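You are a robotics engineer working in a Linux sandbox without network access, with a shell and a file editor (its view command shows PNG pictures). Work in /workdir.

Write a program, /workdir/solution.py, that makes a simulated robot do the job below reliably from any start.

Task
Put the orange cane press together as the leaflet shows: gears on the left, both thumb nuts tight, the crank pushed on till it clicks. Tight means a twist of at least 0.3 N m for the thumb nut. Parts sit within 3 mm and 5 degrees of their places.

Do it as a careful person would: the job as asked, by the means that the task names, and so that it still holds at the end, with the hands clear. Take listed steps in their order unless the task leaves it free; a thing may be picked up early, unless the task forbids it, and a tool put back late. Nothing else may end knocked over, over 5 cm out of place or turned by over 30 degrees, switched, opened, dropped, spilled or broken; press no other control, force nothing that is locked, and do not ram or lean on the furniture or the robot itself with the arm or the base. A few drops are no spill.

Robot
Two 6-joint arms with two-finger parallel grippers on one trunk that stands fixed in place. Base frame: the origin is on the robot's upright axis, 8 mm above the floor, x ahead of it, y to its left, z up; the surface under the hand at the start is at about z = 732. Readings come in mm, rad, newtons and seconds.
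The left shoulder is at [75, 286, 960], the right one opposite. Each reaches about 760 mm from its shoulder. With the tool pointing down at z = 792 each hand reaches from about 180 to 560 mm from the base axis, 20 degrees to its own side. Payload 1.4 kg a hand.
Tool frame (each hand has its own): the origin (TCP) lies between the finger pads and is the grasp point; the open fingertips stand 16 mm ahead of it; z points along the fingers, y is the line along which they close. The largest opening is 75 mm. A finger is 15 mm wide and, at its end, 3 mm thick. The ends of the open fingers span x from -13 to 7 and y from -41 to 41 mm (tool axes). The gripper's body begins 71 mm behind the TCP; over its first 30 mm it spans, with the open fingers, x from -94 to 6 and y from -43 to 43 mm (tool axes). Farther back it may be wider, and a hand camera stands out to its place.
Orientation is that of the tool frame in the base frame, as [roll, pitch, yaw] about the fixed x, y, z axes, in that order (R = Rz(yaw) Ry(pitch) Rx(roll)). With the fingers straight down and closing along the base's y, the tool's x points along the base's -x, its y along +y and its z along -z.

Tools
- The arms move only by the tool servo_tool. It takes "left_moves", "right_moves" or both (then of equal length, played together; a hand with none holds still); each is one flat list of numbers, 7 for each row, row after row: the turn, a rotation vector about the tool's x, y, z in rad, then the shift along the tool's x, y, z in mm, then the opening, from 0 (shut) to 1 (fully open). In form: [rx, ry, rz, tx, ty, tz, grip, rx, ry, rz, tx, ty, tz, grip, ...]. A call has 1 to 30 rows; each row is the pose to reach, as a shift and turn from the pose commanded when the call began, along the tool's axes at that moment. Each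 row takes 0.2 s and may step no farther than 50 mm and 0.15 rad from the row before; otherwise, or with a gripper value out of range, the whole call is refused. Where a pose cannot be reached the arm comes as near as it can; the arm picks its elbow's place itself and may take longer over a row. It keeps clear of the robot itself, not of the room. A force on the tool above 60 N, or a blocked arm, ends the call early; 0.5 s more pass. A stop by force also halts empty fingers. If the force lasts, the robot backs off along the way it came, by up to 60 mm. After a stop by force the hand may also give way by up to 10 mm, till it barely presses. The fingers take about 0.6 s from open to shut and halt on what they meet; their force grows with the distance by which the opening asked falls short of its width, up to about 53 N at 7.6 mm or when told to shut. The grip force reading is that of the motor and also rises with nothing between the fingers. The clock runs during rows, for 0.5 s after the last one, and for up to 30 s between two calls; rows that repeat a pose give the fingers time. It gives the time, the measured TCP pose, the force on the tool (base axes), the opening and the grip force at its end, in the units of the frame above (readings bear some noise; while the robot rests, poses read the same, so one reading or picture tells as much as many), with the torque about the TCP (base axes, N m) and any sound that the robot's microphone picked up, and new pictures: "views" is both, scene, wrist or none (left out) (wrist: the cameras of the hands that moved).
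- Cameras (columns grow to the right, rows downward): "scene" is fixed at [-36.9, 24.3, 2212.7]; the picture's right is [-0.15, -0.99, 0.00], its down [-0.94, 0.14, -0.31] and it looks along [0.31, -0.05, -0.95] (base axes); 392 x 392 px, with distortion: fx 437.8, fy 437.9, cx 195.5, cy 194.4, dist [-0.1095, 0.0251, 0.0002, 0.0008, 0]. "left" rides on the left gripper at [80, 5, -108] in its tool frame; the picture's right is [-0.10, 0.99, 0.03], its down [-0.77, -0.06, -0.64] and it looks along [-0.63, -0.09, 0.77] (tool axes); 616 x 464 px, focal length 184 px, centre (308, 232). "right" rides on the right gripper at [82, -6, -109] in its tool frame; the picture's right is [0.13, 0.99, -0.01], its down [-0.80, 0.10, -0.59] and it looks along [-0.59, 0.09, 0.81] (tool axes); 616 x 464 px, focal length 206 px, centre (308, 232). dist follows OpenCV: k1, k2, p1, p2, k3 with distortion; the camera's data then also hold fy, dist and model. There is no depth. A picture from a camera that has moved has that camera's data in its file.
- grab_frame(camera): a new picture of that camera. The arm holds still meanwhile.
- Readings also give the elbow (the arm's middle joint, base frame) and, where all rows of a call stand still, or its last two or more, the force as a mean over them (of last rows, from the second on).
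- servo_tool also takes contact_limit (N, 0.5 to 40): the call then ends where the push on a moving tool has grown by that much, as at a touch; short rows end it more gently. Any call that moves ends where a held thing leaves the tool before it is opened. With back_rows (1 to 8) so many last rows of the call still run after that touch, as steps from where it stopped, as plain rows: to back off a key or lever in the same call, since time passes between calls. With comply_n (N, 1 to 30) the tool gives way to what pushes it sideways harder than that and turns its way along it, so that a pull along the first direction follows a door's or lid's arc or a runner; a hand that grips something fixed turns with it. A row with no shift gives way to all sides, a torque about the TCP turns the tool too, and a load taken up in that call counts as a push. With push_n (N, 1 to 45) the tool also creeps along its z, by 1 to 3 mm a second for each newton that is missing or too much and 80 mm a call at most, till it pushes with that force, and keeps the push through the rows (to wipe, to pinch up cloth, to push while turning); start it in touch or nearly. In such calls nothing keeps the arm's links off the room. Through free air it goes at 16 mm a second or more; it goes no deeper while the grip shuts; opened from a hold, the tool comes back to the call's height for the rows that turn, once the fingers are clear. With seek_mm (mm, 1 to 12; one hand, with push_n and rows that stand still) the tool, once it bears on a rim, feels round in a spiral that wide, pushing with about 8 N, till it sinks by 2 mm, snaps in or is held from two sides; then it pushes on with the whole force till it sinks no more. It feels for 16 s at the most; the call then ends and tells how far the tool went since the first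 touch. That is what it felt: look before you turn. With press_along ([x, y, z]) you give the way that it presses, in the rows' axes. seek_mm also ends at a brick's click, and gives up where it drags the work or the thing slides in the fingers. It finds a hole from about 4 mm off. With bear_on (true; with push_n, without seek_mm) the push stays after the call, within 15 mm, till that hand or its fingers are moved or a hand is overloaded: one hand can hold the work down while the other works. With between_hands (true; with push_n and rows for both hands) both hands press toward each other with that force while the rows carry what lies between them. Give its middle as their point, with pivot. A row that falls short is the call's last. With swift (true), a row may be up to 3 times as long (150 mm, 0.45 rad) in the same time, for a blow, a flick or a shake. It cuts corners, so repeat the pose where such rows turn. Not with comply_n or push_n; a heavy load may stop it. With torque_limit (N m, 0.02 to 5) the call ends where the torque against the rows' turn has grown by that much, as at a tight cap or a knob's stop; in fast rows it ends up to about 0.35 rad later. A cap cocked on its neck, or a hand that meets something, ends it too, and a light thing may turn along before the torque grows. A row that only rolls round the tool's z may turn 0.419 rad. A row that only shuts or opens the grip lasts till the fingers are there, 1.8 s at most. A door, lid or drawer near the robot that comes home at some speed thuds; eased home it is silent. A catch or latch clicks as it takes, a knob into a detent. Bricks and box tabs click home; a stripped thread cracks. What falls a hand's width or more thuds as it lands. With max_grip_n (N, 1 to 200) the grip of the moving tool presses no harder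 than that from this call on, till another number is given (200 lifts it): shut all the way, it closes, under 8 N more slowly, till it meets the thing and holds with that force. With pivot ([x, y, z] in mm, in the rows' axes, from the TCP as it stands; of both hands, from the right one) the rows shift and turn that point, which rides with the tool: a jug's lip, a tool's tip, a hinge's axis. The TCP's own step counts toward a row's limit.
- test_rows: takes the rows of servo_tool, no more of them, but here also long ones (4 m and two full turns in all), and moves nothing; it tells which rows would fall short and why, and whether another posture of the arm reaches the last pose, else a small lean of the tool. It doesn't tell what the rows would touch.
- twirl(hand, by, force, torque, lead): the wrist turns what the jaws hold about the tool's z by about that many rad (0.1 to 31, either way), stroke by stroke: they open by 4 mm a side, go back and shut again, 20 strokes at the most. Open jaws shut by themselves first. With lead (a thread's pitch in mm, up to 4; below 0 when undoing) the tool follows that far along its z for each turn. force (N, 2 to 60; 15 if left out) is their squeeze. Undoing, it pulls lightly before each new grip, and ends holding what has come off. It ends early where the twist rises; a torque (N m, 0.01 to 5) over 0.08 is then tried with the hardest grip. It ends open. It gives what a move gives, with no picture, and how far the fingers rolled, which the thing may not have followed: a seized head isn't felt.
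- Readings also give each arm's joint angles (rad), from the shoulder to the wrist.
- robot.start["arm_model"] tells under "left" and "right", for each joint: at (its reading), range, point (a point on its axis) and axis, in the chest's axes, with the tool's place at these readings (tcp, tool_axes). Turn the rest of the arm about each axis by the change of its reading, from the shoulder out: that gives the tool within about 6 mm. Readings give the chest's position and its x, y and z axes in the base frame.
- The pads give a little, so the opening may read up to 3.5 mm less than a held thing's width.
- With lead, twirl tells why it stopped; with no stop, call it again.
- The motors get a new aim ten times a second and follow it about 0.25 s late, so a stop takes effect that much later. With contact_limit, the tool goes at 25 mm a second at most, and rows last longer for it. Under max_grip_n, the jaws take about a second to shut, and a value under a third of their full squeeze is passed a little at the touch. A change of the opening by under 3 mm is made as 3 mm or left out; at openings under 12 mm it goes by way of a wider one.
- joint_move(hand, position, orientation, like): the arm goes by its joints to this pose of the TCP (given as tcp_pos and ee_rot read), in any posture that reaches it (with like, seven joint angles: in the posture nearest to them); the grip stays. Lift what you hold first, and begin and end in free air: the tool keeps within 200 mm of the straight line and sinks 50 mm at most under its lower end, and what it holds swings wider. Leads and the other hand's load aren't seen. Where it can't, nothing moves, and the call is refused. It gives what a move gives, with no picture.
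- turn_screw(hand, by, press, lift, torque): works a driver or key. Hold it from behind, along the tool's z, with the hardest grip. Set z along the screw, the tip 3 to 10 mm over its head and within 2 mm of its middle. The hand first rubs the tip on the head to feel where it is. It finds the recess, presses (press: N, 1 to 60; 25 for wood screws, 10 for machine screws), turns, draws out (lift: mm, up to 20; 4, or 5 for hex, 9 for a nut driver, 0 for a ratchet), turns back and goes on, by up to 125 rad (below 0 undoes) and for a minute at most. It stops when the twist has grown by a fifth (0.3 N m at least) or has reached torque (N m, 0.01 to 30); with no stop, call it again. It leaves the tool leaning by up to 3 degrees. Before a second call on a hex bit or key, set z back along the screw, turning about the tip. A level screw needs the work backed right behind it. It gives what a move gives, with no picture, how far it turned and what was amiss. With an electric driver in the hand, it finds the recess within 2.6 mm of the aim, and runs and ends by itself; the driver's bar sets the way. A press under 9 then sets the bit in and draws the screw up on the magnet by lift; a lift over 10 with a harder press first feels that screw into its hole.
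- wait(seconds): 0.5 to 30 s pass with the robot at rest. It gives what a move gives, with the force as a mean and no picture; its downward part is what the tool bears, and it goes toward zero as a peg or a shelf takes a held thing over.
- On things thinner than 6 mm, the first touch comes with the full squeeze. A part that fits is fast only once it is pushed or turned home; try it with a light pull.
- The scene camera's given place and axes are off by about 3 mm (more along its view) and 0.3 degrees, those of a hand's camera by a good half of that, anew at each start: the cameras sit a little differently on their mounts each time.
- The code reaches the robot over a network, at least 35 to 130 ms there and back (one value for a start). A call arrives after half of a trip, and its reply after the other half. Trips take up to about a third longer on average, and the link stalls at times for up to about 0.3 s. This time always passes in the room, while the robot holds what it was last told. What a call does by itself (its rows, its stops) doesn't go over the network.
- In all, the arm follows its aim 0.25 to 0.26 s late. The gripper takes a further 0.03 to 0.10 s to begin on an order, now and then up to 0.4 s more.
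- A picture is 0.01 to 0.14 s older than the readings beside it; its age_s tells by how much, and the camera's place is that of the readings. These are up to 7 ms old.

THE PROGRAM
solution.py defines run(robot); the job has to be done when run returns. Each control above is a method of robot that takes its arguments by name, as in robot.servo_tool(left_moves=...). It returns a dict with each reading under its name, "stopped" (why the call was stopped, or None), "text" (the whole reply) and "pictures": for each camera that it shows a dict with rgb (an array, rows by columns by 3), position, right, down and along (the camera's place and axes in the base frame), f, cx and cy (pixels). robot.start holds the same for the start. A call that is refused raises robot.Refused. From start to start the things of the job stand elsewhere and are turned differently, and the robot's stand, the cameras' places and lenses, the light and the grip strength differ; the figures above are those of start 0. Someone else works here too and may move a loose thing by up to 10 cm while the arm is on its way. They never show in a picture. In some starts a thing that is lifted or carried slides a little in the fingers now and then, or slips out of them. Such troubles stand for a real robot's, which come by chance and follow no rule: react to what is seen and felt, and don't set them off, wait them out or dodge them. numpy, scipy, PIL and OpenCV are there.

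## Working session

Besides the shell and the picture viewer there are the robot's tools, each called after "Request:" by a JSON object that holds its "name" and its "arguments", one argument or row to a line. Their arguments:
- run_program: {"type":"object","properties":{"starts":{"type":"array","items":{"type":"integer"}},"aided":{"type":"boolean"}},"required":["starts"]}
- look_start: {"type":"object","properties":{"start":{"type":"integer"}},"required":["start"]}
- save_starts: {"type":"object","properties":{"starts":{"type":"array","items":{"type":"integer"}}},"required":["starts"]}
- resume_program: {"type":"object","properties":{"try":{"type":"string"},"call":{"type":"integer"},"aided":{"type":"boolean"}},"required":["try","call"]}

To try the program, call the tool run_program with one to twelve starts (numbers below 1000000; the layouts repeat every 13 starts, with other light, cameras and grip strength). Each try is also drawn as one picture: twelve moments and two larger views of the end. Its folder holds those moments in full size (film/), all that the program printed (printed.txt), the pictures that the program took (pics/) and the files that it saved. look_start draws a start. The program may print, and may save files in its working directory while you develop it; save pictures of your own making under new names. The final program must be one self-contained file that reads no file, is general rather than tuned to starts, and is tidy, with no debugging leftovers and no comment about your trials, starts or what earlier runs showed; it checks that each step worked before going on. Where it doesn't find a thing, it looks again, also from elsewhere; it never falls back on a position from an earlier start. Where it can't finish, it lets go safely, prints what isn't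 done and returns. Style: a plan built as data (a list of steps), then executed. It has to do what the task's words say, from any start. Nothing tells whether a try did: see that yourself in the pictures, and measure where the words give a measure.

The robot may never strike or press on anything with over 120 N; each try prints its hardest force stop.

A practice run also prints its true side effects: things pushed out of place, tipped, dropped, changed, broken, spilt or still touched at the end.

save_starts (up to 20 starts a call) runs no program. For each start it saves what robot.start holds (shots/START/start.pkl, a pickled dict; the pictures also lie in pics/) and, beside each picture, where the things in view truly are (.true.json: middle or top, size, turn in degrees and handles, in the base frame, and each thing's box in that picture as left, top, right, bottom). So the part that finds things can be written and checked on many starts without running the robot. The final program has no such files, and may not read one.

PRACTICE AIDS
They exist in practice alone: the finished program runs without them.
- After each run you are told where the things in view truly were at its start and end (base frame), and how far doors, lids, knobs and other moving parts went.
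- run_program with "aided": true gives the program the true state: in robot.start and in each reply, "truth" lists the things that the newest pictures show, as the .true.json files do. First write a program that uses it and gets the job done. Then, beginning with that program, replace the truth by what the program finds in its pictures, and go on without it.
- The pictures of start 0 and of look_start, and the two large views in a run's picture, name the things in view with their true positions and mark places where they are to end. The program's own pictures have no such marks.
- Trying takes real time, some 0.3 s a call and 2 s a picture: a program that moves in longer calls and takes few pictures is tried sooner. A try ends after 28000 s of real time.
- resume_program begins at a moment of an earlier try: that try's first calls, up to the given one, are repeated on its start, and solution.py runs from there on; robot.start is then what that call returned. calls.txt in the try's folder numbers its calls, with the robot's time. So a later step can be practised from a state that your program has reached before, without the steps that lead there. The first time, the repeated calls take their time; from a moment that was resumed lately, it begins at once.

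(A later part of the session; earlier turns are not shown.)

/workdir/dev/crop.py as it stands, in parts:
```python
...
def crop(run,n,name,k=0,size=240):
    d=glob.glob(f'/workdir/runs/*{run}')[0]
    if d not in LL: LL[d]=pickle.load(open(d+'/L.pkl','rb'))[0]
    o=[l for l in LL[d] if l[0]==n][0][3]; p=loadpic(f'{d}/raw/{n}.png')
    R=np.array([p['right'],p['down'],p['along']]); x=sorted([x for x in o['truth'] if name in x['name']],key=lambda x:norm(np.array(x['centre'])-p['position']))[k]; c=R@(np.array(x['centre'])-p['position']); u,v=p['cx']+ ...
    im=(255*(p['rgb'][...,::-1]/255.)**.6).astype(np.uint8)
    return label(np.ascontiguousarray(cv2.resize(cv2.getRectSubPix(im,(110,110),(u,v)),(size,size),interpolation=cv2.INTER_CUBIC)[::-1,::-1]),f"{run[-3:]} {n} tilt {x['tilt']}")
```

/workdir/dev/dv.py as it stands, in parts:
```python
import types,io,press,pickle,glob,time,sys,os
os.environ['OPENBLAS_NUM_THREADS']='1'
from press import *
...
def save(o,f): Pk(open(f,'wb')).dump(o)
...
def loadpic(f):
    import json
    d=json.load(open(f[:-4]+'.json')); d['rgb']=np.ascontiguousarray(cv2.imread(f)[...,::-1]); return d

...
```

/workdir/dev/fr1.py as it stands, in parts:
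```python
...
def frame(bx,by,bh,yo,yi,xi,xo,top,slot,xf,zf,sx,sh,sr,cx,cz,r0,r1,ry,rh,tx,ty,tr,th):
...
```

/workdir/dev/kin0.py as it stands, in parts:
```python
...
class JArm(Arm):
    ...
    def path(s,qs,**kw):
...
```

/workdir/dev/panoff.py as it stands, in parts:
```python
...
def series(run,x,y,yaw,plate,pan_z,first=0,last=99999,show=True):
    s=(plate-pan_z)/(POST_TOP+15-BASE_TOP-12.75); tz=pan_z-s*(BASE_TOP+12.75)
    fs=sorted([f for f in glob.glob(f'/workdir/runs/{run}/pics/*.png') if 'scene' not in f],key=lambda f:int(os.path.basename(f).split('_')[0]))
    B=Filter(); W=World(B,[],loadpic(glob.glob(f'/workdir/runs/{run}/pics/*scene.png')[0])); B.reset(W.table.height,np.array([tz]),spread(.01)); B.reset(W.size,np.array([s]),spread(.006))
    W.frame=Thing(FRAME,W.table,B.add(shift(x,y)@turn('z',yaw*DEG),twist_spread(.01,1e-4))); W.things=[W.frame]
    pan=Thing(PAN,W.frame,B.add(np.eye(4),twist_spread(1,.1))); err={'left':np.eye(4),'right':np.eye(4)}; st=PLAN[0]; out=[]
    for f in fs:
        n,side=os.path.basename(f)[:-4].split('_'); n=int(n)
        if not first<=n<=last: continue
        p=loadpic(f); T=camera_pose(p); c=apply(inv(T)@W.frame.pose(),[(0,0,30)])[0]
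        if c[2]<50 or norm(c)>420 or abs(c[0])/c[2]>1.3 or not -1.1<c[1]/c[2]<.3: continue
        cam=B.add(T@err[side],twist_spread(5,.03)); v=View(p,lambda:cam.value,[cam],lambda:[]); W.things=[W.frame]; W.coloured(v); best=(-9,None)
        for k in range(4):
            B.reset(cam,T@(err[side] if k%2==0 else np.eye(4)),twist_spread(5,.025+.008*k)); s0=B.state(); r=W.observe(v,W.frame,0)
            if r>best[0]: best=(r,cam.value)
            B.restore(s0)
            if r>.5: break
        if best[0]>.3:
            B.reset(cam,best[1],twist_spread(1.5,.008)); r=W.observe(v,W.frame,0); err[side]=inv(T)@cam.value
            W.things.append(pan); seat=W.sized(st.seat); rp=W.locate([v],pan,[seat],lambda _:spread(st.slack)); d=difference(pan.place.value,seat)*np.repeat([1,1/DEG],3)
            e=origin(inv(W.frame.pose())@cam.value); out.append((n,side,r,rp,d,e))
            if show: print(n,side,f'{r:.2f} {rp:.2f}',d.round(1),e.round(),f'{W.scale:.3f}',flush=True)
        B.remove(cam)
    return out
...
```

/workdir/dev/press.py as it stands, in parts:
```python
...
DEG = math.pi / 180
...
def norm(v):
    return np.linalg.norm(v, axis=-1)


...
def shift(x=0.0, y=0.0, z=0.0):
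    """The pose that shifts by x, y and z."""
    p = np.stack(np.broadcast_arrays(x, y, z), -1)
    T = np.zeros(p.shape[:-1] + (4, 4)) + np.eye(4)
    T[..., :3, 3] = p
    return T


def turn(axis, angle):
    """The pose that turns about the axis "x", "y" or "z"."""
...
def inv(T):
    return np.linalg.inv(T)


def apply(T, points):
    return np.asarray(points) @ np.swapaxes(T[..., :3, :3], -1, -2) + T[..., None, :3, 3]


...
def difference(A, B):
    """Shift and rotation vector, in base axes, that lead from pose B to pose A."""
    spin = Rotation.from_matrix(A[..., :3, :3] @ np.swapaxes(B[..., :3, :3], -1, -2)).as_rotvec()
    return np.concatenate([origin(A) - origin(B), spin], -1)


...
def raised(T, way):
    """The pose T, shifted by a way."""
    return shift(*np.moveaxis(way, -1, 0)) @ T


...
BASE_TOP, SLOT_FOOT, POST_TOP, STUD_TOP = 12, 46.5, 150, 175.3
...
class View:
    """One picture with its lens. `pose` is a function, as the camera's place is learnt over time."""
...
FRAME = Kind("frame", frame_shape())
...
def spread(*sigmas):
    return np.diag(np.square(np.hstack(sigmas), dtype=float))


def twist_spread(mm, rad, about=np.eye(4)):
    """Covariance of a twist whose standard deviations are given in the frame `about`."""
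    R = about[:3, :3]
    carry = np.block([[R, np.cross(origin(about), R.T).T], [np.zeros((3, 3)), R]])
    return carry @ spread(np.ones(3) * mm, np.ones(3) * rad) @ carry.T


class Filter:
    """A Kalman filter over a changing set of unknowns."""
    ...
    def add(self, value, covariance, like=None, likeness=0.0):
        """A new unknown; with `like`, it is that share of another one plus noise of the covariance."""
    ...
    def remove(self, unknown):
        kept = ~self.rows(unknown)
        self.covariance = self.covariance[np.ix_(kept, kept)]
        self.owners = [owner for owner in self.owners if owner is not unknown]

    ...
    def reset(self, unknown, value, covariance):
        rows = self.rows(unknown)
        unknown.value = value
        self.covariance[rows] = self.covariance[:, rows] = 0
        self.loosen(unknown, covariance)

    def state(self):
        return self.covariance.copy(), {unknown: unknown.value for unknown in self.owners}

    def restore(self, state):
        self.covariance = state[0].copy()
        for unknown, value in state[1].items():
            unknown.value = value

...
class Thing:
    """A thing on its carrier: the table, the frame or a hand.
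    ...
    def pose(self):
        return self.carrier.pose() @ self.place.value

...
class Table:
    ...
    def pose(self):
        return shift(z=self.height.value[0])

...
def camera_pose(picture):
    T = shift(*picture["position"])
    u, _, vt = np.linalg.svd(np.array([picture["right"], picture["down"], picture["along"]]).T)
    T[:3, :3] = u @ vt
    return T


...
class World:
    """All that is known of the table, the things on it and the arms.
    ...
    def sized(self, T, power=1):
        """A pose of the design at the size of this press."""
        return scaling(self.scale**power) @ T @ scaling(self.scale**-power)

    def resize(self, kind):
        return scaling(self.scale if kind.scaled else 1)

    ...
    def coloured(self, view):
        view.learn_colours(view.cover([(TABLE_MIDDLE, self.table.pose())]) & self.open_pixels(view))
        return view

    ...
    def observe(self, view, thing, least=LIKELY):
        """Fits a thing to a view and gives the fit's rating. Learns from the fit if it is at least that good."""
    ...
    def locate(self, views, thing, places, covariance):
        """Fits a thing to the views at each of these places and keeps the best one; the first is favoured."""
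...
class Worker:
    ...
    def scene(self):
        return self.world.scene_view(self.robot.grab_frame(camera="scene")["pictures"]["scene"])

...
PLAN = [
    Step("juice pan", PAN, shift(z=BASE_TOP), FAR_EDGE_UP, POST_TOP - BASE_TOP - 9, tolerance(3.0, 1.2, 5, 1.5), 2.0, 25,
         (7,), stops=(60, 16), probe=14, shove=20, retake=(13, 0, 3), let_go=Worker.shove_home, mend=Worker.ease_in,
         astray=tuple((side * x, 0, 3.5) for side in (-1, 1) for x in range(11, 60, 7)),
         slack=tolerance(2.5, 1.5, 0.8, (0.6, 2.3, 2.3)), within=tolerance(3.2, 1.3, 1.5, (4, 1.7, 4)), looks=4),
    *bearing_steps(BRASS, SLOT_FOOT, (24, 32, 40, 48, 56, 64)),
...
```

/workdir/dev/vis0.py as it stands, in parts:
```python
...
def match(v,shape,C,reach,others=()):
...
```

View /workdir/pics/m.png

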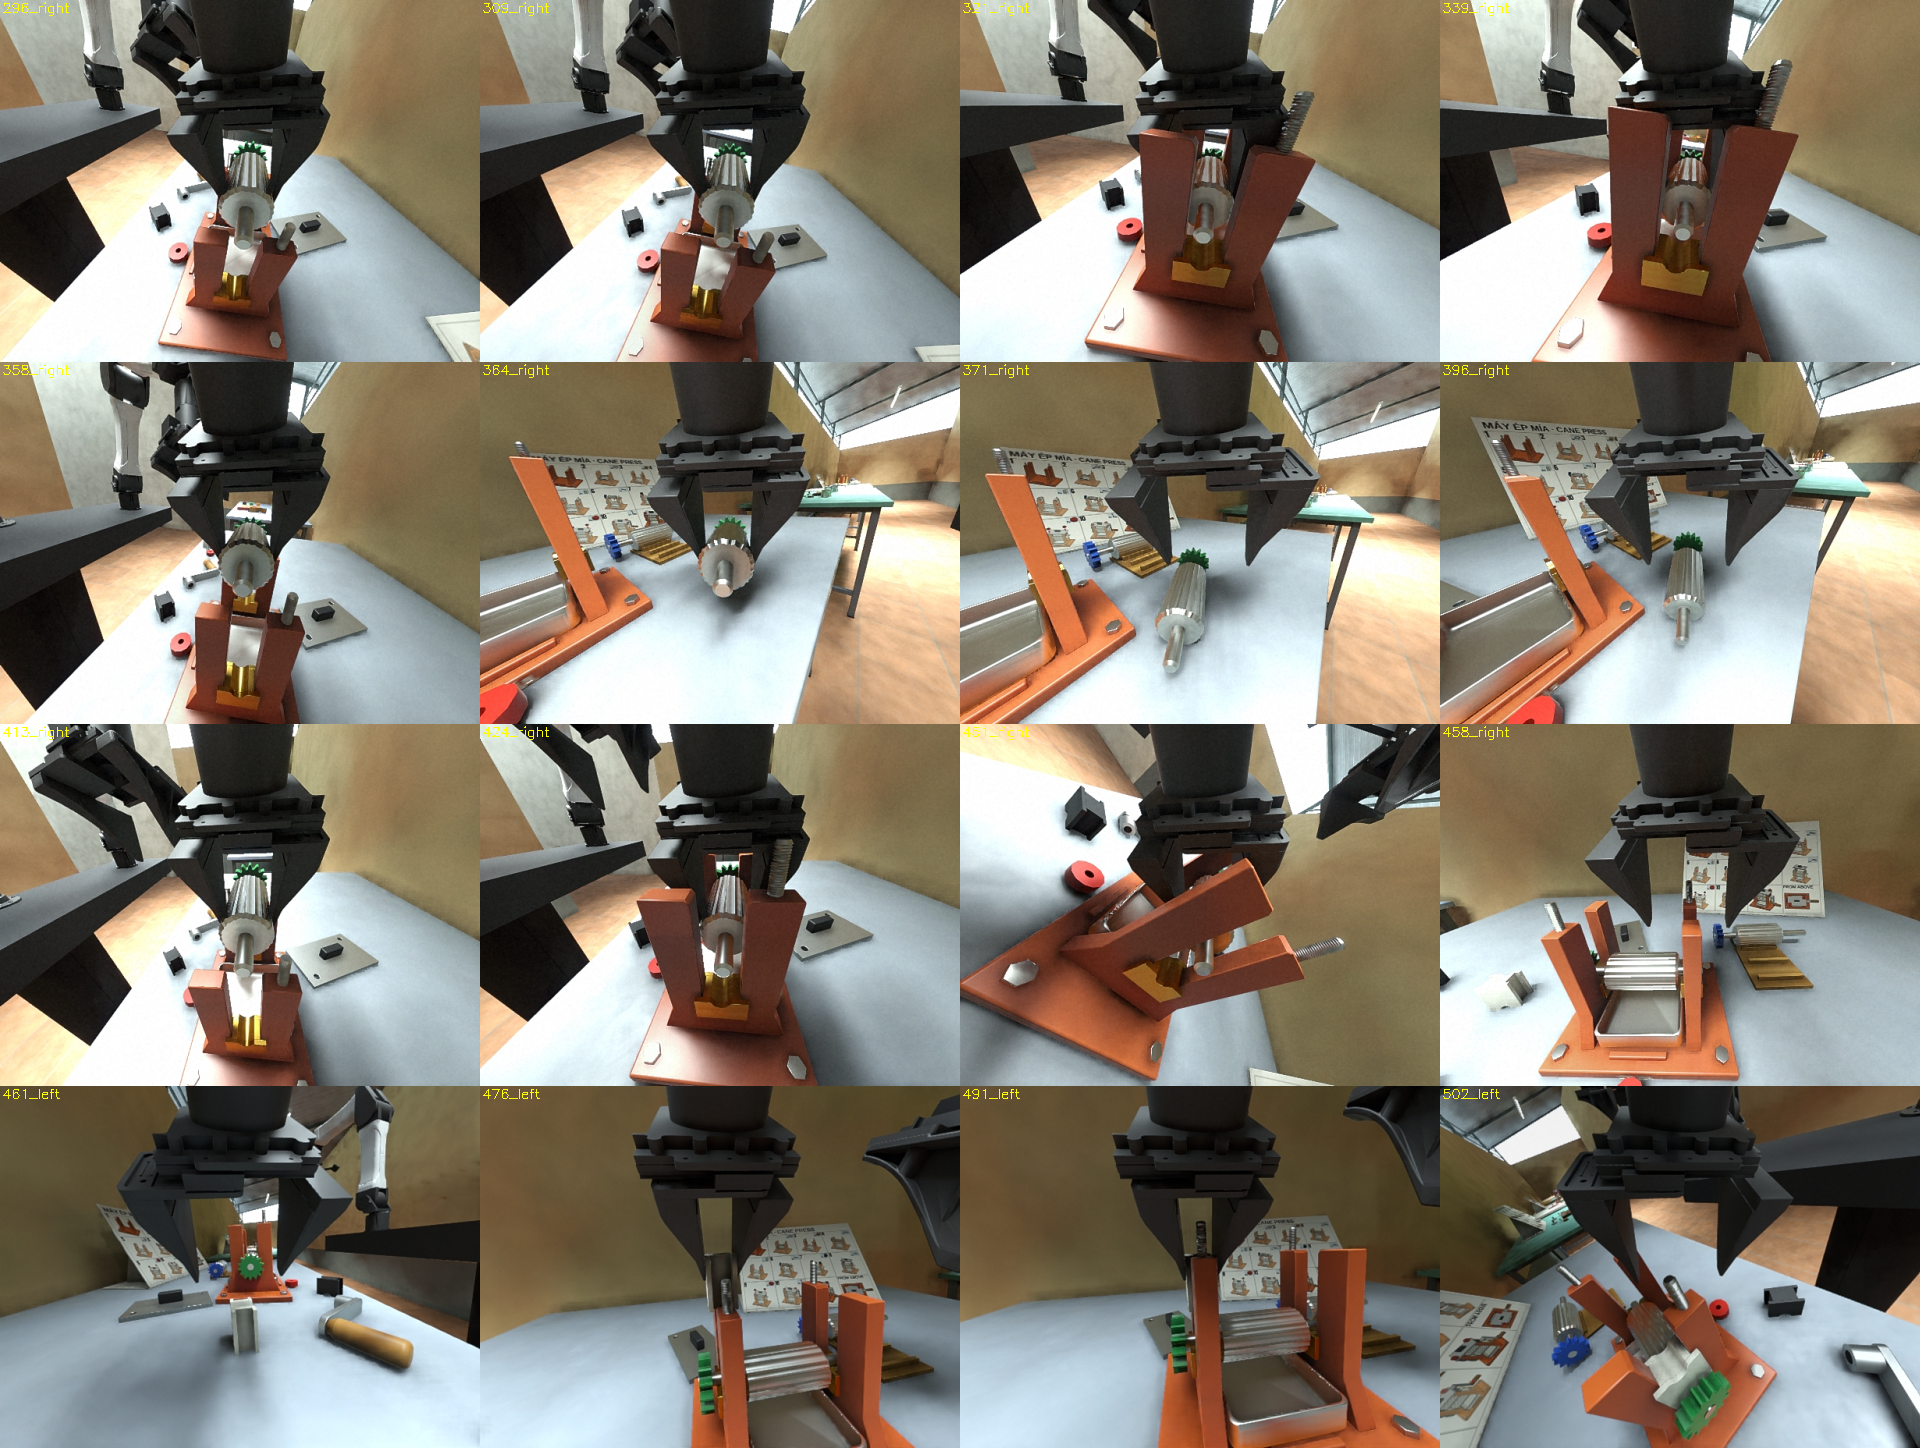

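```bash
cd /workdir/dev && cat > rolloff.py <<'E'
import os; os.environ['OPENBLAS_NUM_THREADS']='1'
from dv import *
cv2.setNumThreads(1)
run,(x,y,yaw,plate,pan_z,first,last)=sys.argv[1],map(float,sys.argv[2:])
s=(plate-pan_z)/(POST_TOP+15-BASE_TOP-12.75); tz=pan_z-s*(BASE_TOP+12.75)
fs=sorted([f for f in glob.glob(f'/workdir/runs/{run}/pics/*.png') if 'scene' not in f],key=lambda f:int(os.path.basename(f).split('_')[0]))
B=Filter(); W=World(B,[],loadpic(glob.glob(f'/workdir/runs/{run}/pics/*scene.png')[0])); B.reset(W.table.height,np.array([tz]),spread(.01)); B.reset(W.size,np.array([s]),spread(.006))
W.frame=Thing(FRAME,W.table,B.add(shift(x,y)@turn('z',yaw*DEG),twist_spread(.01,1e-4))); err={'left':np.eye(4),'right':np.eye(4)}
S=[PLAN[i] for i in (3,4,6,7,9)]; TH=[Thing(st.kind,W.frame,B.add(W.sized(st.seat),twist_spread(1,.1))) for st in S]; print([st.title for st in S])
for f in fs:
    n,side=os.path.basename(f)[:-4].split('_'); n=int(n)
    if not first<=n<=last: continue
    p=loadpic(f); T=camera_pose(p); c=apply(inv(T)@W.frame.pose(),[(0,0,90)])[0]
    if c[2]<30 or norm(c)>420: continue
    cam=B.add(T@err[side],twist_spread(5,.03)); v=View(p,lambda:cam.value,[cam],lambda:[]); W.things=[W.frame]+TH[:3]; W.coloured(v); best=(-9,None)
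    for k in range(4):
        B.reset(cam,T@(err[side] if k%2==0 else np.eye(4)),twist_spread(5,.025+.008*k)); s0=B.state(); r=W.observe(v,W.frame,0)
        if r>best[0]: best=(r,cam.value)
        B.restore(s0)
        if r>.5: break
    if best[0]>.4:
        B.reset(cam,best[1],twist_spread(1.5,.008)); r=W.observe(v,W.frame,0); err[side]=inv(T)@cam.value; o=''
        for st,t in zip(S,TH):
            seat=W.sized(st.seat); s1=B.state(); rp=W.locate([v],t,[seat,raised(seat,4*Z)],lambda _:spread(st.slack)); d=difference(t.place.value,seat)*np.repeat([1,1/DEG],3); B.restore(s1)
            o+=f' | {rp:.2f} z{d[2]:5.1f} roll{d[3]:5.1f}' if rp>.4 else ' | '+' '*21
        print(f'{n:5d} {side[0]} {r:.2f}',o)
    B.remove(cam)
E
python3 rolloff.py 073_start530 500.7 -140.1 6.7 905 772 903 1430
cd /workdir/runs/073_start530/pics; python3 - <<'E'
from PIL import Image, ImageDraw
items=[("1033_left",(330,70,430,180)),("1074_left",(330,70,430,180)),("1000_right",None),("1221_right",None),("1244_right",None),("1220_left",None)]
W=Image.new('RGB',(616*3,464*2))
for i,(n,b) in enumerate(items):
    im=Image.open(f'{n}.png').convert('RGB')
    if b: im=im.crop(b).resize((422,464),Image.BICUBIC)
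    im=im.rotate(180); ImageDraw.Draw(im).text((5,5),n,fill=(255,255,0))
    W.paste(im,(616*(i%3),464*(i//3)))
W.save('/tmp/m.png')
E
```

```text
['green gear roller', 'left white bearing', 'blue gear roller', 'left black bearing', 'top plate']
  903 l 0.58  | 0.41 z  1.0 roll  2.2 | 0.45 z  1.6 roll -0.1 |                       |                       |                      
  914 l 0.54  | 0.58 z  0.4 roll  0.6 | 0.50 z  5.2 roll  0.1 |                       |                       |                      
  922 r 0.64  | 0.52 z -0.4 roll -0.4 | 0.46 z  5.5 roll  0.4 |                       |                       |                      
  930 r 0.65  | 0.54 z -0.5 roll -0.4 | 0.53 z  0.4 roll  0.9 |                       | 0.41 z  2.1 roll  0.4 |                      
  934 l 0.58  | 0.58 z  0.4 roll  0.5 |                       |                       |                       |                      
  935 r 0.69  | 0.55 z  0.8 roll  0.2 | 0.58 z  1.1 roll -0.1 |                       |                       |                      
  937 l 0.56  | 0.58 z  0.6 roll  0.6 |                       |                       |                       |                      
  938 r 0.65  | 0.63 z  2.1 roll  1.4 | 0.59 z  0.3 roll -1.1 |                       |                       |                      
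  942 l 0.54  | 0.59 z  0.7 roll  0.5 |                       |                       |                       |                      
  943 r 0.66  | 0.54 z  3.8 roll  1.3 | 0.69 z  0.8 roll -0.1 |                       |                       |                      
  950 l 0.55  | 0.57 z  0.6 roll  0.4 |                       |                       |                       |                      
  951 r 0.69  | 0.52 z  4.5 roll -0.1 | 0.53 z  1.1 roll -0.2 |                       |                       |                      
  960 r 0.55  |                       |                       |                       |                       |                      
  980 l 0.49  | 0.45 z  0.3 roll  0.4 | 0.42 z -0.7 roll  0.4 |                       |                       |                      
  981 r 0.52  | 0.60 z  0.6 roll -0.8 |                       |                       |                       |                      
  983 l 0.47  | 0.47 z  0.5 roll -0.2 | 0.46 z -0.5 roll -0.1 |                       |                       |                      
  984 r 0.57  | 0.52 z  0.7 roll -0.3 |                       |                       |                       |                      
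  990 l 0.43  | 0.52 z  0.3 roll  0.0 | 0.48 z -0.7 roll  1.0 |                       |                       |                      
  991 r 0.62  | 0.41 z  0.8 roll -0.0 |                       |                       |                       |                      
 1000 r 0.65  | 0.44 z -0.0 roll -0.5 |                       | 0.44 z -0.4 roll  3.1 |                       |                      
 1014 l 0.57  | 0.47 z -0.7 roll -0.5 |                       | 0.50 z -0.6 roll  2.5 | 0.44 z  0.9 roll  1.0 |                      
 1021 r 0.61  | 0.49 z  0.7 roll  0.1 | 0.60 z  1.0 roll -0.1 | 0.49 z  1.2 roll  1.3 |                       |                      
 1029 r 0.66  | 0.50 z -0.3 roll  0.0 | 0.59 z  0.9 roll  0.5 | 0.47 z  0.4 roll  1.6 |                       |                      
 1033 l 0.53  |                       |                       |                       |                       |                      
 1034 r 0.67  | 0.55 z -0.6 roll  0.1 | 0.49 z  1.3 roll -0.0 | 0.65 z  0.8 roll  0.2 |                       |                      
 1036 l 0.49  |                       |                       |                       |                       |                      
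 1037 r 0.66  | 0.54 z -0.4 roll -0.6 | 0.42 z  0.9 roll -0.0 | 0.62 z -3.2 roll -0.8 | 0.46 z -2.4 roll -0.9 |                      
 1046 l 0.50  |                       |                       |                       |                       |                      
 1047 r 0.65  | 0.53 z  2.0 roll -2.2 | 0.49 z  1.4 roll  0.3 | 0.61 z -3.7 roll -0.1 | 0.44 z  0.1 roll -1.8 |                      
 1059 l 0.48  |                       |                       |                       |                       |                      
 1060 r 0.63  | 0.61 z -0.9 roll -0.2 | 0.51 z  0.9 roll  0.1 | 0.61 z -3.9 roll  0.0 | 0.47 z -0.8 roll -1.9 |                      
 1068 l 0.47  |                       |                       |                       |                       |                      
 1069 r 0.65  | 0.61 z -1.0 roll  0.0 | 0.55 z  0.6 roll -0.1 | 0.59 z -3.7 roll  0.5 | 0.43 z  0.2 roll  0.5 |                      
 1074 l 0.49  |                       |                       |                       |                       |                      
 1075 r 0.64  | 0.52 z -0.9 roll -0.4 | 0.51 z  0.7 roll  0.3 | 0.58 z -3.5 roll  0.5 | 0.44 z -1.5 roll -1.9 |                      
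 1085 r 0.56  | 0.65 z -0.9 roll -0.7 | 0.43 z -0.5 roll -0.4 | 0.55 z -5.8 roll -1.2 | 0.72 z  6.4 roll  2.7 |                      
 1090 l 0.56  | 0.45 z  0.4 roll  0.2 |                       | 0.41 z  3.4 roll  2.0 | 0.54 z  5.3 roll  1.3 |                      
 1094 r 0.64  |                       |                       |                       | 0.63 z  6.1 roll  2.6 |                      
 1098 l 0.54  |                       |                       | 0.51 z  3.0 roll -1.0 | 0.64 z  5.8 roll  2.2 |                      
 1110 l 0.55  | 0.56 z  0.9 roll  1.1 |                       |                       | 0.42 z  3.7 roll  2.0 |                      
 1117 r 0.63  | 0.59 z  0.0 roll -0.7 | 0.42 z -1.2 roll -2.8 | 0.54 z  2.3 roll  1.3 | 0.66 z -1.0 roll  2.7 |                      
 1126 r 0.63  | 0.52 z -0.4 roll -0.3 | 0.51 z  1.2 roll  0.2 | 0.42 z  1.6 roll  0.8 | 0.51 z  4.0 roll  2.3 |                      
 1131 l 0.50  |                       |                       | 0.54 z -2.9 roll -0.4 | 0.54 z  5.5 roll  0.2 |                      
 1132 r 0.63  | 0.66 z  1.3 roll  0.4 |                       | 0.43 z -4.8 roll  0.5 | 0.65 z  4.9 roll  1.5 |                      
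 1134 l 0.50  |                       |                       | 0.46 z  1.5 roll  1.6 | 0.56 z  5.5 roll  0.0 |                      
 1135 r 0.62  | 0.54 z  3.2 roll  0.8 |                       | 0.46 z -2.0 roll  0.7 | 0.65 z  5.8 roll  1.9 |                      
 1146 r 0.55  |                       |                       | 0.46 z -5.7 roll  2.3 |                       |                      
 1158 l 0.47  | 0.53 z  0.5 roll  0.5 |                       |                       | 0.54 z  4.1 roll  2.3 |                      
 1159 r 0.50  | 0.63 z  4.1 roll  0.5 |                       | 0.57 z  1.6 roll  0.2 | 0.41 z  2.0 roll  0.6 |                      
 1161 l 0.43  | 0.57 z  0.4 roll  0.5 |                       |                       | 0.56 z  3.1 roll  3.2 |                      
 1162 r 0.56  | 0.53 z  1.9 roll  0.6 |                       | 0.47 z -0.6 roll -1.5 |                       |                      
 1187 l 0.45  | 0.46 z  0.3 roll  1.2 |                       |                       | 0.46 z -0.0 roll  1.1 | 0.59 z  1.8 roll -0.2
 1188 r 0.43  | 0.51 z  0.9 roll -0.9 | 0.41 z  3.6 roll -0.1 |                       |                       | 0.68 z  1.8 roll -0.2
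 1190 l 0.47  | 0.46 z  1.1 roll  1.1 |                       |                       | 0.47 z  0.9 roll  2.1 | 0.54 z  2.7 roll  0.4
 1191 r 0.50  | 0.46 z  0.2 roll -0.7 |                       |                       |                       | 0.60 z  1.3 roll -0.4
 1200 l 0.46  | 0.46 z  0.2 roll  0.6 |                       |                       | 0.53 z -1.3 roll  1.2 | 0.55 z  1.1 roll -0.7
 1201 r 0.51  | 0.50 z  0.1 roll -1.1 | 0.42 z  8.7 roll  0.6 |                       |                       | 0.62 z  1.3 roll -0.2
 1210 l 0.46  | 0.46 z  0.1 roll  1.1 |                       |                       | 0.50 z -0.3 roll  1.3 | 0.55 z  2.1 roll -0.4
 1211 r 0.48  | 0.50 z  0.0 roll -0.8 | 0.49 z  7.8 roll -0.8 |                       |                       | 0.61 z  1.6 roll -0.1
 1220 l 0.47  | 0.46 z  0.6 roll  0.7 |                       |                       | 0.49 z -0.1 roll  1.5 | 0.56 z  2.2 roll -0.3
 1221 r 0.44  | 0.53 z  0.3 roll -1.1 | 0.46 z  7.5 roll  0.0 |                       |                       | 0.61 z  1.6 roll -0.3
 1413 l 0.40  | 0.52 z  0.6 roll  0.5 |                       |                       |                       | 0.57 z  4.5 roll -0.9
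 1425 r 0.47  |                       |                       |                       |                       | 0.60 z  0.7 roll -0.8
```

View /tmp/m.png

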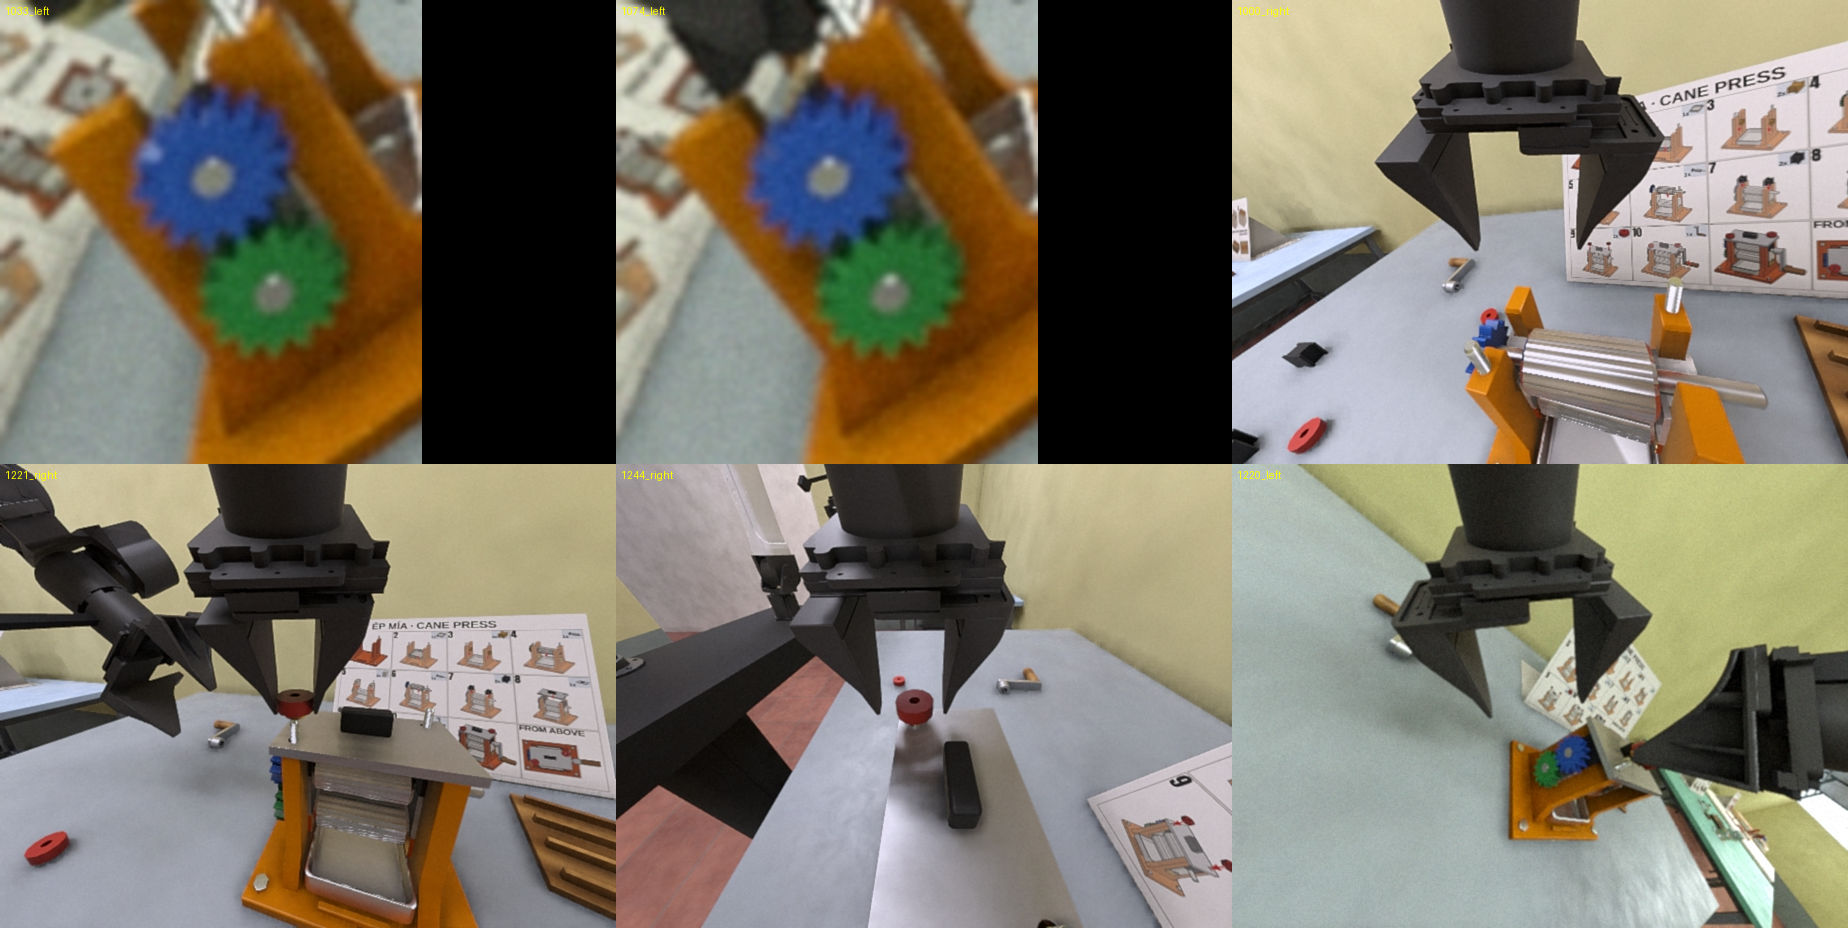

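```bash
cd /workdir && python3 - <<'E'
import re,glob,numpy as np
Z=[]
for f in sorted(glob.glob('runs/0[4-7]*/log.txt')):
    t=open(f).read()
    for b in re.split(r'\n(?=\[\d+\] )',t):
        if re.match(r'\[\d+\] (left|right) black',b):
            m=re.findall(r'check_seat off \[([^\]]*)\]',b)
            if m: Z.append((float(m[0].split()[2]),b.count('locate'),f[5:17],b.split()[1]))
Z.sort(); z=np.array([x[0] for x in Z]); print(len(z),np.percentile(z,[0,2,10,50,90,98,100])); print(Z[:5],Z[-10:])
E
sed -n 1,200p src/p1_geometry.py | grep -n "def tool_pose" -A8; cat src/p4_things.py | sed -n 55,103p; sed -n '955,975p' runs/073_start530/calls.txt; grep -c grab_frame runs/073_start530/calls.txt; cat dev/build.py
```

```text
72 [-1.1   -0.974 -0.49   0.4    1.1    2.966  6.   ]
[(-1.1, 1, '045_start214', 'right'), (-1.1, 1, '062_start324', 'right'), (-0.8, 1, '045_start217', 'right'), (-0.7, 1, '044_start156', 'right'), (-0.7, 1, '049_start240', 'right')] [(1.0, 1, '052_start254', 'left'), (1.1, 1, '049_start240', 'left'), (1.1, 1, '052_start253', 'left'), (1.2, 1, '045_start220', 'left'), (1.3, 1, '043_start161', 'left'), (1.3, 1, '044_start158', 'right'), (1.3, 1, '052_start252', 'left'), (1.4, 1, '045_start220', 'right'), (4.1, 1, '044_start156', 'left'), (6.0, 4, '049_start232', 'right')]
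179:def tool_pose(point, azimuth, tilt, roll=0.0):
180-    """The tool at a point, leaning from straight down by tilt towards the azimuth."""
181-    return shift(*point) @ turn("z", azimuth) @ turn("y", -tilt) @ POINTING_DOWN @ turn("z", roll)
    falls += [shift(z=20) @ turn("y", side * math.pi / 2) @ shift(*-middle) for side in (1, -1)]
    flip = shift(z=height) @ turn("y", math.pi) if cradle_up != cradle_down else None
    falls += [flip] * (flip is not None)
    return Kind(name, bearing_shape(colour, height, cradle_up, cradle_down), holds, dark_shape(6, box(20, 12.5, (0, height))),
                falls=tuple(falls), tip=0.5 * math.atan2(25, height), flip=flip, turns=np.arange(-28, 29, 14) * DEG, weight=weight)


def roller_kind(colour, end):
    holds = [grip for roll in (-15, -8, 0, 8, 15) for y, cost in ((-14, 0.8), (6, 0.0), (24, 0.5)) for grip in
             grips((0, y, 0), turn("y", roll * DEG) @ ALONG_X, 44, LEANS[1::2], cost + (roll / 10)**2, abs(roll) / 6)]
    holds += grips((0, 80.5, 0), ALONG_Y, 12, LEANS[1::2], 6.0, 16.5)
    bulk = dark_shape(8, *(lathe([(a, r), (b, r)], "y", sides=8) for a, b, r in ((-44, 44, 23), (-end, 75, 6.5), (74, 87, 27))))
    return Kind(colour + " gear roller", Shape(roller_solids(colour, end), 3), holds, bulk, 2 * math.pi,
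                (shift(z=REST_AXIS),), (shift(z=23.5),), weight=4.8, balance=(0, 6, 0))


def pan_kind():
    holds = [grip for side in (-1, 1) for along in (-15, 0, 15) for grip in
             grips((side * 54, along, 16.5), ALONG_X, 2, cost=abs(along) / 40) + grips((along, side * 46, 16.5), ALONG_Y, 2, cost=abs(along) / 40)]
    return Kind("juice pan", pan_shape(), holds, weight=1.6)


def plate_kind():
    holds = [grip for y in (-13, 0, 13) for grip in grips((0, y, 19.5), ALONG_X, 15.5, cost=abs(y) / 8)]
    return Kind("top plate", plate_shape(), holds + grips((0, 0, 20.5), ALONG_Y, 43, cost=1.0), weight=2.0)


def nut_kind():
    holds = grips((0, 0, 9.5), ALONG_Y, NUT_WIDTH, ALL_ROUND, half=(1, 0, 3.5))
    falls = (shift(z=NUT_HEIGHT) @ turn("y", math.pi), *(shift(-side * 10, 0, NUT_WIDTH / 2) @ turn("y", side * math.pi / 2) for side in (1, -1)))
    return Kind("thumb nut", nut_shape(), holds, falls=falls, tip=22 * DEG, flip=shift(z=NUT_HEIGHT + 5) @ turn("y", math.pi),
                turns=ANY_TURN[:12], turn_cost=0.0)


def crank_kind():
    holds = [grip for z, cost in ((-23, 0.0), (-30, 0.8), (-45, 2.5)) for grip in grips((0, -24, z), ALONG_Y, 8, np.arange(0, 360, 7.5) * DEG, cost)]
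    rests = tuple(shift(z=12) @ turn("y", side * math.pi / 2) for side in (1, -1))
    return Kind("crank", crank_shape(), holds, None, 2 * math.pi, rests, weight=1.5, balance=(0, -28, -36))


FRAME = Kind("frame", frame_shape())
LEAFLET = Kind("leaflet", Shape([("print", prism([(-95, 0), (53, 265), (96, 0)], "y", (-210, 210)))], 8), scaled=False)
REST = Kind("roller rest", Shape(rest_solids(), 3), scaled=False)
GREEN, BLUE = roller_kind("green", GREEN_END), roller_kind("blue", BLUE_END)
PAN, PLATE, NUT, CRANK = pan_kind(), plate_kind(), nut_kind(), crank_kind()
BRASS = bearing_kind("brass bearing", "yellow", 1.0, BRASS_HEIGHT, 1, 0)
WHITE = bearing_kind("white bearing", "white", 0.5, WHITE_HEIGHT, 1, 1)
BLACK = bearing_kind("black bearing", "dark", 0.4, BLACK_HEIGHT, 0, 1)
ON_THE_TABLE = (NUT, NUT, PLATE, GREEN, BLUE, PAN, BLACK, BLACK, CRANK, BRASS, BRASS, WHITE, WHITE)
955 1710.6 s servo_tool
956 1710.7 s grab_frame
957 1713.7 s servo_tool
958 1715.5 s servo_tool
959 1716.9 s servo_tool
960 1719.1 s servo_tool
961 1725.7 s servo_tool
962 1732.4 s servo_tool
963 1732.5 s grab_frame
964 1734.1 s servo_tool
965 1737.9 s servo_tool
966 1739.1 s servo_tool
967 1740.3 s servo_tool
968 1741.5 s servo_tool
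969 1742.9 s servo_tool
970 1745.1 s servo_tool
971 1745.2 s grab_frame
972 1752.3 s servo_tool
973 1753.1 s servo_tool
974 1760.0 s servo_tool
975 1760.1 s grab_frame
389
import glob
open('/workdir/dev/press.py','w').write('\n\n'.join(open(f).read() for f in sorted(glob.glob('/workdir/src/p*.py'))))
```

```bash
cd /workdir && grep -nE "^\[|check_seat|!!|END|GAVE" runs/044_start156/log.txt | sed -n '/blue/,$p' | cut -c1-170; echo; grep -nE "^\[|check_seat|!!|END|GAVE" runs/049_start232/log.txt | sed -n '/blue/,$p' | cut -c1-170; sed -n '1045,1075p' runs/073_start530/calls.txt | tr '\n' ';'
```

```text
210:[366] blue gear roller t=875 cpu=135
216:[375] blue gear roller t=901 cpu=143
229:[391] blue gear roller t=932 cpu=148
232:  [391-394] check_seat off [ 1.1 -1.8  2.6  1.   2.  -2. ] truth [457.0, -162.0, 843.0] 5.0 91
233:[394] left black bearing t=942 cpu=150
239:[402] left black bearing t=965 cpu=152
246:[409] left black bearing t=981 cpu=153
252:[420] left black bearing t=1007 cpu=155
261:[435] left black bearing t=1035 cpu=159
264:  [435-438] check_seat off [-0.1  0.6  4.1  2.  -2.1 -0.4] truth [458.0, -99.0, 863.0] 88.0 3
265:[438] right black bearing t=1044 cpu=160
271:[452] right black bearing t=1074 cpu=162
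278:[459] right black bearing t=1088 cpu=163
284:[468] right black bearing t=1112 cpu=164
293:[481] right black bearing t=1137 cpu=168
296:  [481-484] check_seat off [ 0.1 -0.9 -0.7  0.3  0.6  0.4] truth [454.0, -210.0, 858.0] 88.0 0
297:[484] top plate t=1148 cpu=170
303:[493] top plate t=1168 cpu=171
312:[507] top plate t=1195 cpu=175
315:  [507-510] check_seat off [0.8 0.8 0.4 1.  0.  0.2] truth [457.0, -153.0, 890.0] 88.0 1
316:[510] left thumb nut t=1204 cpu=176
322:[520] left thumb nut t=1222 cpu=178
331:[535] left thumb nut t=1248 cpu=182
413:[698] right thumb nut t=1534 cpu=190
419:[708] right thumb nut t=1552 cpu=191
441:[753] right thumb nut t=1622 cpu=198
503:[878] right thumb nut t=1872 cpu=206
513:[897] crank t=1897 cpu=208
519:[907] crank t=1915 cpu=211
539:   [932] !! heard: snap
558:END 954 1993.3 215.85746701800002

376:[654] blue gear roller t=1584 cpu=194
382:[663] blue gear roller t=1608 cpu=200
396:[687] blue gear roller t=1655 cpu=205
409:[714] blue gear roller t=1742 cpu=212
423:[731] blue gear roller t=1780 cpu=221
436:[755] blue gear roller t=1861 cpu=228
451:[784] blue gear roller t=1909 cpu=239
458:  [784-793] check_seat off [ 1.2  0.4  1.5 -3.7 -1.6  1. ] truth [475.0, -25.0, 865.0] -155.0 87
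459:[793] left black bearing t=1946 cpu=243
465:[803] left black bearing t=1973 cpu=244
478:[822] left black bearing t=2012 cpu=249
491:[845] left black bearing t=2090 cpu=253
504:[865] left black bearing t=2122 cpu=258
517:[887] left black bearing t=2199 cpu=263
526:[900] left black bearing t=2224 cpu=267
539:[924] left black bearing t=2308 cpu=272
546:[932] left black bearing t=2329 cpu=273
552:[943] left black bearing t=2356 cpu=274
567:[976] left black bearing t=2411 cpu=280
570:  [976-979] check_seat off [ 1.4 -0.3  1.  -1.3  0.  -0.1] truth [466.0, 39.0, 879.0] -83.0 0
571:[979] right black bearing t=2420 cpu=281
577:[988] right black bearing t=2445 cpu=282
584:[996] right black bearing t=2462 cpu=283
590:[1006] right black bearing t=2488 cpu=284
599:[1020] right black bearing t=2516 cpu=287
608:  [1020-1035] check_seat off [ 1.1 -0.6  6.  -2.2  0.7  0.5] truth [480.0, -79.0, 885.0] 97.0 2
609:[1035] top plate t=2571 cpu=292
615:[1045] top plate t=2591 cpu=293
625:[1063] top plate t=2624 cpu=297
628:  [1063-1066] check_seat off [ 0.8  0.3  0.9 -2.4 -0.1  0.5] truth [473.0, -21.0, 915.0] -83.0 3
629:[1066] left thumb nut t=2632 cpu=298
635:[1075] left thumb nut t=2651 cpu=299
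666:[1140] left thumb nut t=2747 cpu=307
725:[1256] right thumb nut t=2951 cpu=314
731:[1265] right thumb nut t=2969 cpu=315
748:[1299] right thumb nut t=3025 cpu=320
773:[1351] right thumb nut t=3113 cpu=323
791:[1406] right thumb nut t=3200 cpu=328
804:[1433] right thumb nut t=3237 cpu=330
817:[1455] right thumb nut t=3263 cpu=332
831:[1497] right thumb nut t=3330 cpu=336
844:[1522] right thumb nut t=3363 cpu=338
857:[1545] right thumb nut t=3390 cpu=340
871:[1592] right thumb nut t=3461 cpu=344
884:[1618] right thumb nut t=3494 cpu=346
897:[1645] right thumb nut t=3533 cpu=349
911:[1692] right thumb nut t=3615 cpu=353
924:[1717] right thumb nut t=3647 cpu=355
937:[1740] right thumb nut t=3682 cpu=357
951:[1784] right thumb nut t=3749 cpu=361
964:[1809] right thumb nut t=3782 cpu=363
977:[1833] right thumb nut t=3819 cpu=365
991:[1878] right thumb nut t=3890 cpu=369
1004:[1903] right thumb nut t=3923 cpu=371
1017:[1928] right thumb nut t=3964 cpu=374
1031:[1974] right thumb nut t=4037 cpu=378
1044:[2002] right thumb nut t=4074 cpu=380
1057:[2026] right thumb nut t=4109 cpu=382
1071:[2069] right thumb nut t=4175 cpu=386
1084:[2094] right thumb nut t=4208 cpu=388
1097:[2116] right thumb nut t=4233 cpu=389
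1111:[2163] right thumb nut t=4313 cpu=394
1124:[2185] right thumb nut t=4345 cpu=396
1137:GAVE UP
1138:END 2209 4379.7 398 MB 500
1045 1892.4 s servo_tool;1046 1894.7 s servo_tool;1047 1894.8 s grab_frame;1048 1901.9 s servo_tool;1049 1903.7 s servo_tool;1050 1903.8 s grab_frame;1051 1906.7 s servo_tool;1052 1908.6 s servo_tool;1053 1910.0 s servo_tool;1054 1912.3 s servo_tool;1055 1918.4 s servo_tool;1056 1925.2 s servo_tool;1057 1925.3 s grab_frame;1058 1926.9 s servo_tool;1059 1930.9 s servo_tool;1060 1932.1 s servo_tool;1061 1933.3 s servo_tool;1062 1934.5 s servo_tool;1063 1935.8 s servo_tool;1064 1937.0 s servo_tool;1065 1939.2 s servo_tool;1066 1939.3 s grab_frame;1067 1946.5 s servo_tool;1068 1948.1 s servo_tool;1069 1955.1 s servo_tool;1070 1956.3 s servo_tool;1071 1956.4 s grab_frame;1072 1956.8 s grab_frame;1073 1959.1 s servo_tool;1074 1959.2 s grab_frame;1075 1959.6 s grab_frame;
```

```bash
cd /workdir && grep -nE "check_seat" runs/049_start232/log.txt | cut -c1-170; sed -n 436,458p runs/049_start232/log.txt | cut -c1-170; cd runs/049_start232/raw; ls | grep png | sort -n | awk -F. '$1>780 && $1<800 || $1>1018 && $1<1037' | tr '\n' ' '; python3 - <<'E'
from PIL import Image, ImageDraw
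import glob
fs=sorted([int(f[:-4]) for f in glob.glob('*.png') if 784<int(f[:-4])<794 or 1020<int(f[:-4])<1036])[:6]
W=Image.new('RGB',(616*3,464*2))
for i,n in enumerate(fs):
    im=Image.open(f'{n}.png').convert('RGB').rotate(180); ImageDraw.Draw(im).text((5,5),str(n),fill=(255,255,0)); W.paste(im,(616*(i%3),464*(i//3)))
W.save('/tmp/m.png')
E
```

```text
35:  [77-85] check_seat off [ 1.1  0.6 -0.2  1.3  0.7 -1.5] truth [474.0, -20.0, 769.0] 97.0 0
79:  [149-152] check_seat off [ 0.1 -0.7 -1.  -2.9 -0.2 -0.5] truth [465.0, 38.0, 802.0] 96.0 0
100:  [178-181] check_seat off [ 0.   1.5  0.7  2.1 -0.6 -0.3] truth [480.0, -79.0, 802.0] 96.0 180
125:  [209-216] check_seat off [ 4.7 -0.5  3.  -0.9 -1.7  3.1] truth [476.0, -12.0, 817.0] -9.0 87
144:  [242-245] check_seat off [-0.2  1.7  2.9 -1.7 -0.4  0. ] truth [466.0, 39.0, 838.0] -83.0 1
375:  [642-654] check_seat off [ 3.7 -0.6  2.4  0.3  0.7 -0.5] truth [480.0, -80.0, 846.0] 97.0 1
458:  [784-793] check_seat off [ 1.2  0.4  1.5 -3.7 -1.6  1. ] truth [475.0, -25.0, 865.0] -155.0 87
570:  [976-979] check_seat off [ 1.4 -0.3  1.  -1.3  0.  -0.1] truth [466.0, 39.0, 879.0] -83.0 0
608:  [1020-1035] check_seat off [ 1.1 -0.6  6.  -2.2  0.7  0.5] truth [480.0, -79.0, 885.0] 97.0 2
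628:  [1063-1066] check_seat off [ 0.8  0.3  0.9 -2.4 -0.1  0.5] truth [473.0, -21.0, 915.0] -83.0 3
[755] blue gear roller t=1861 cpu=228
  [756] track 50 45 37 fr 68 moved [ 0.5  0.7 -2.2  0.6 -0.1  0. ] true [471.4 -21.6 744.8] tilt 11.6/84
  [757-757] weigh 7.31 +-0.75 F[  0.   0. -11.]
  [760] track 38 47 47 48 43 41 fr 66 63 moved [-0.2  1.9 -0.5 -1.7  3.  -0.5] true [471.7 -22.6 744.8] tilt 8.7/87
  [763] track 37 47 35 45 37 47 fr 65 70 moved [ 0.1 -0.5  0.  -0.3 -0.2 -0.3] true [471.9 -23.2 744.4] tilt 12.2/89
  [763-770] settle 0.9 [ 0.  -0.8 -4.3 -0.   0.7 -0. ] F[ 0.  1. -9.]
  [772] track 39 58 36 55 40 57 fr 65 66 moved [ 0.1 -0.1 -0.1 -0.1  0.  -0.2] true [472.5 -23.3 744.2] tilt 14.0/89
  [772-772] settle 0.9 [ 0.6 -1.4 -4.7 -0.3  0.8 -0.3] F[ 0.  1. -9.]
  depth 14.8 [-0.3 -0.8 -8.1]
  [773-774] feel True off [-0.2 -0.5  1.2  0.4 -0.3 -0. ] F[ 4.  2. -9.]
  left 31.6
  [776] track 40 47 41 54 41 55 fr 64 67 moved [-0.4 -2.2  1.7 -1.  -2.6 -0.6] true [472.3 -21.8 743.4] tilt 17.6/90
  [776-781] settle 1.5 [-0.8 -0.  -1.3 -0.1 -1.5  0.6] F[  1.   2. -10.]
  [781-782] feel True off [ 1.2 -0.1  1.2  0.1 -0.6 -0. ] F[-0.  0. -7.]
  left 6.2
[784] blue gear roller t=1909 cpu=239
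  [787] tried 0.55 frame 0.66 moved [ 1.3  1.8  5.5 -3.8  0.9 -0.2] true [472.6 -21.4 743.4]
  [787-787] locate 0.55
  [790] tried 0.61 frame 0.68 moved [ 1.2  3.2  4.9 -2.4 -1.4  0.5] true [472.8 -22.8 744.2]
  [790-790] locate 0.61
  [793] tried 0.57 frame 0.64 moved [ 1.2  0.4  1.5 -3.7 -1.6  1. ] true [472.4 -20.  747.4]
  [793-793] locate 0.57
  [784-793] check_seat off [ 1.2  0.4  1.5 -3.7 -1.6  1. ] truth [475.0, -25.0, 865.0] -155.0 87
787.png 790.png 793.png 796.png 1023.png 1027.png 1031.png 1035.png 
```

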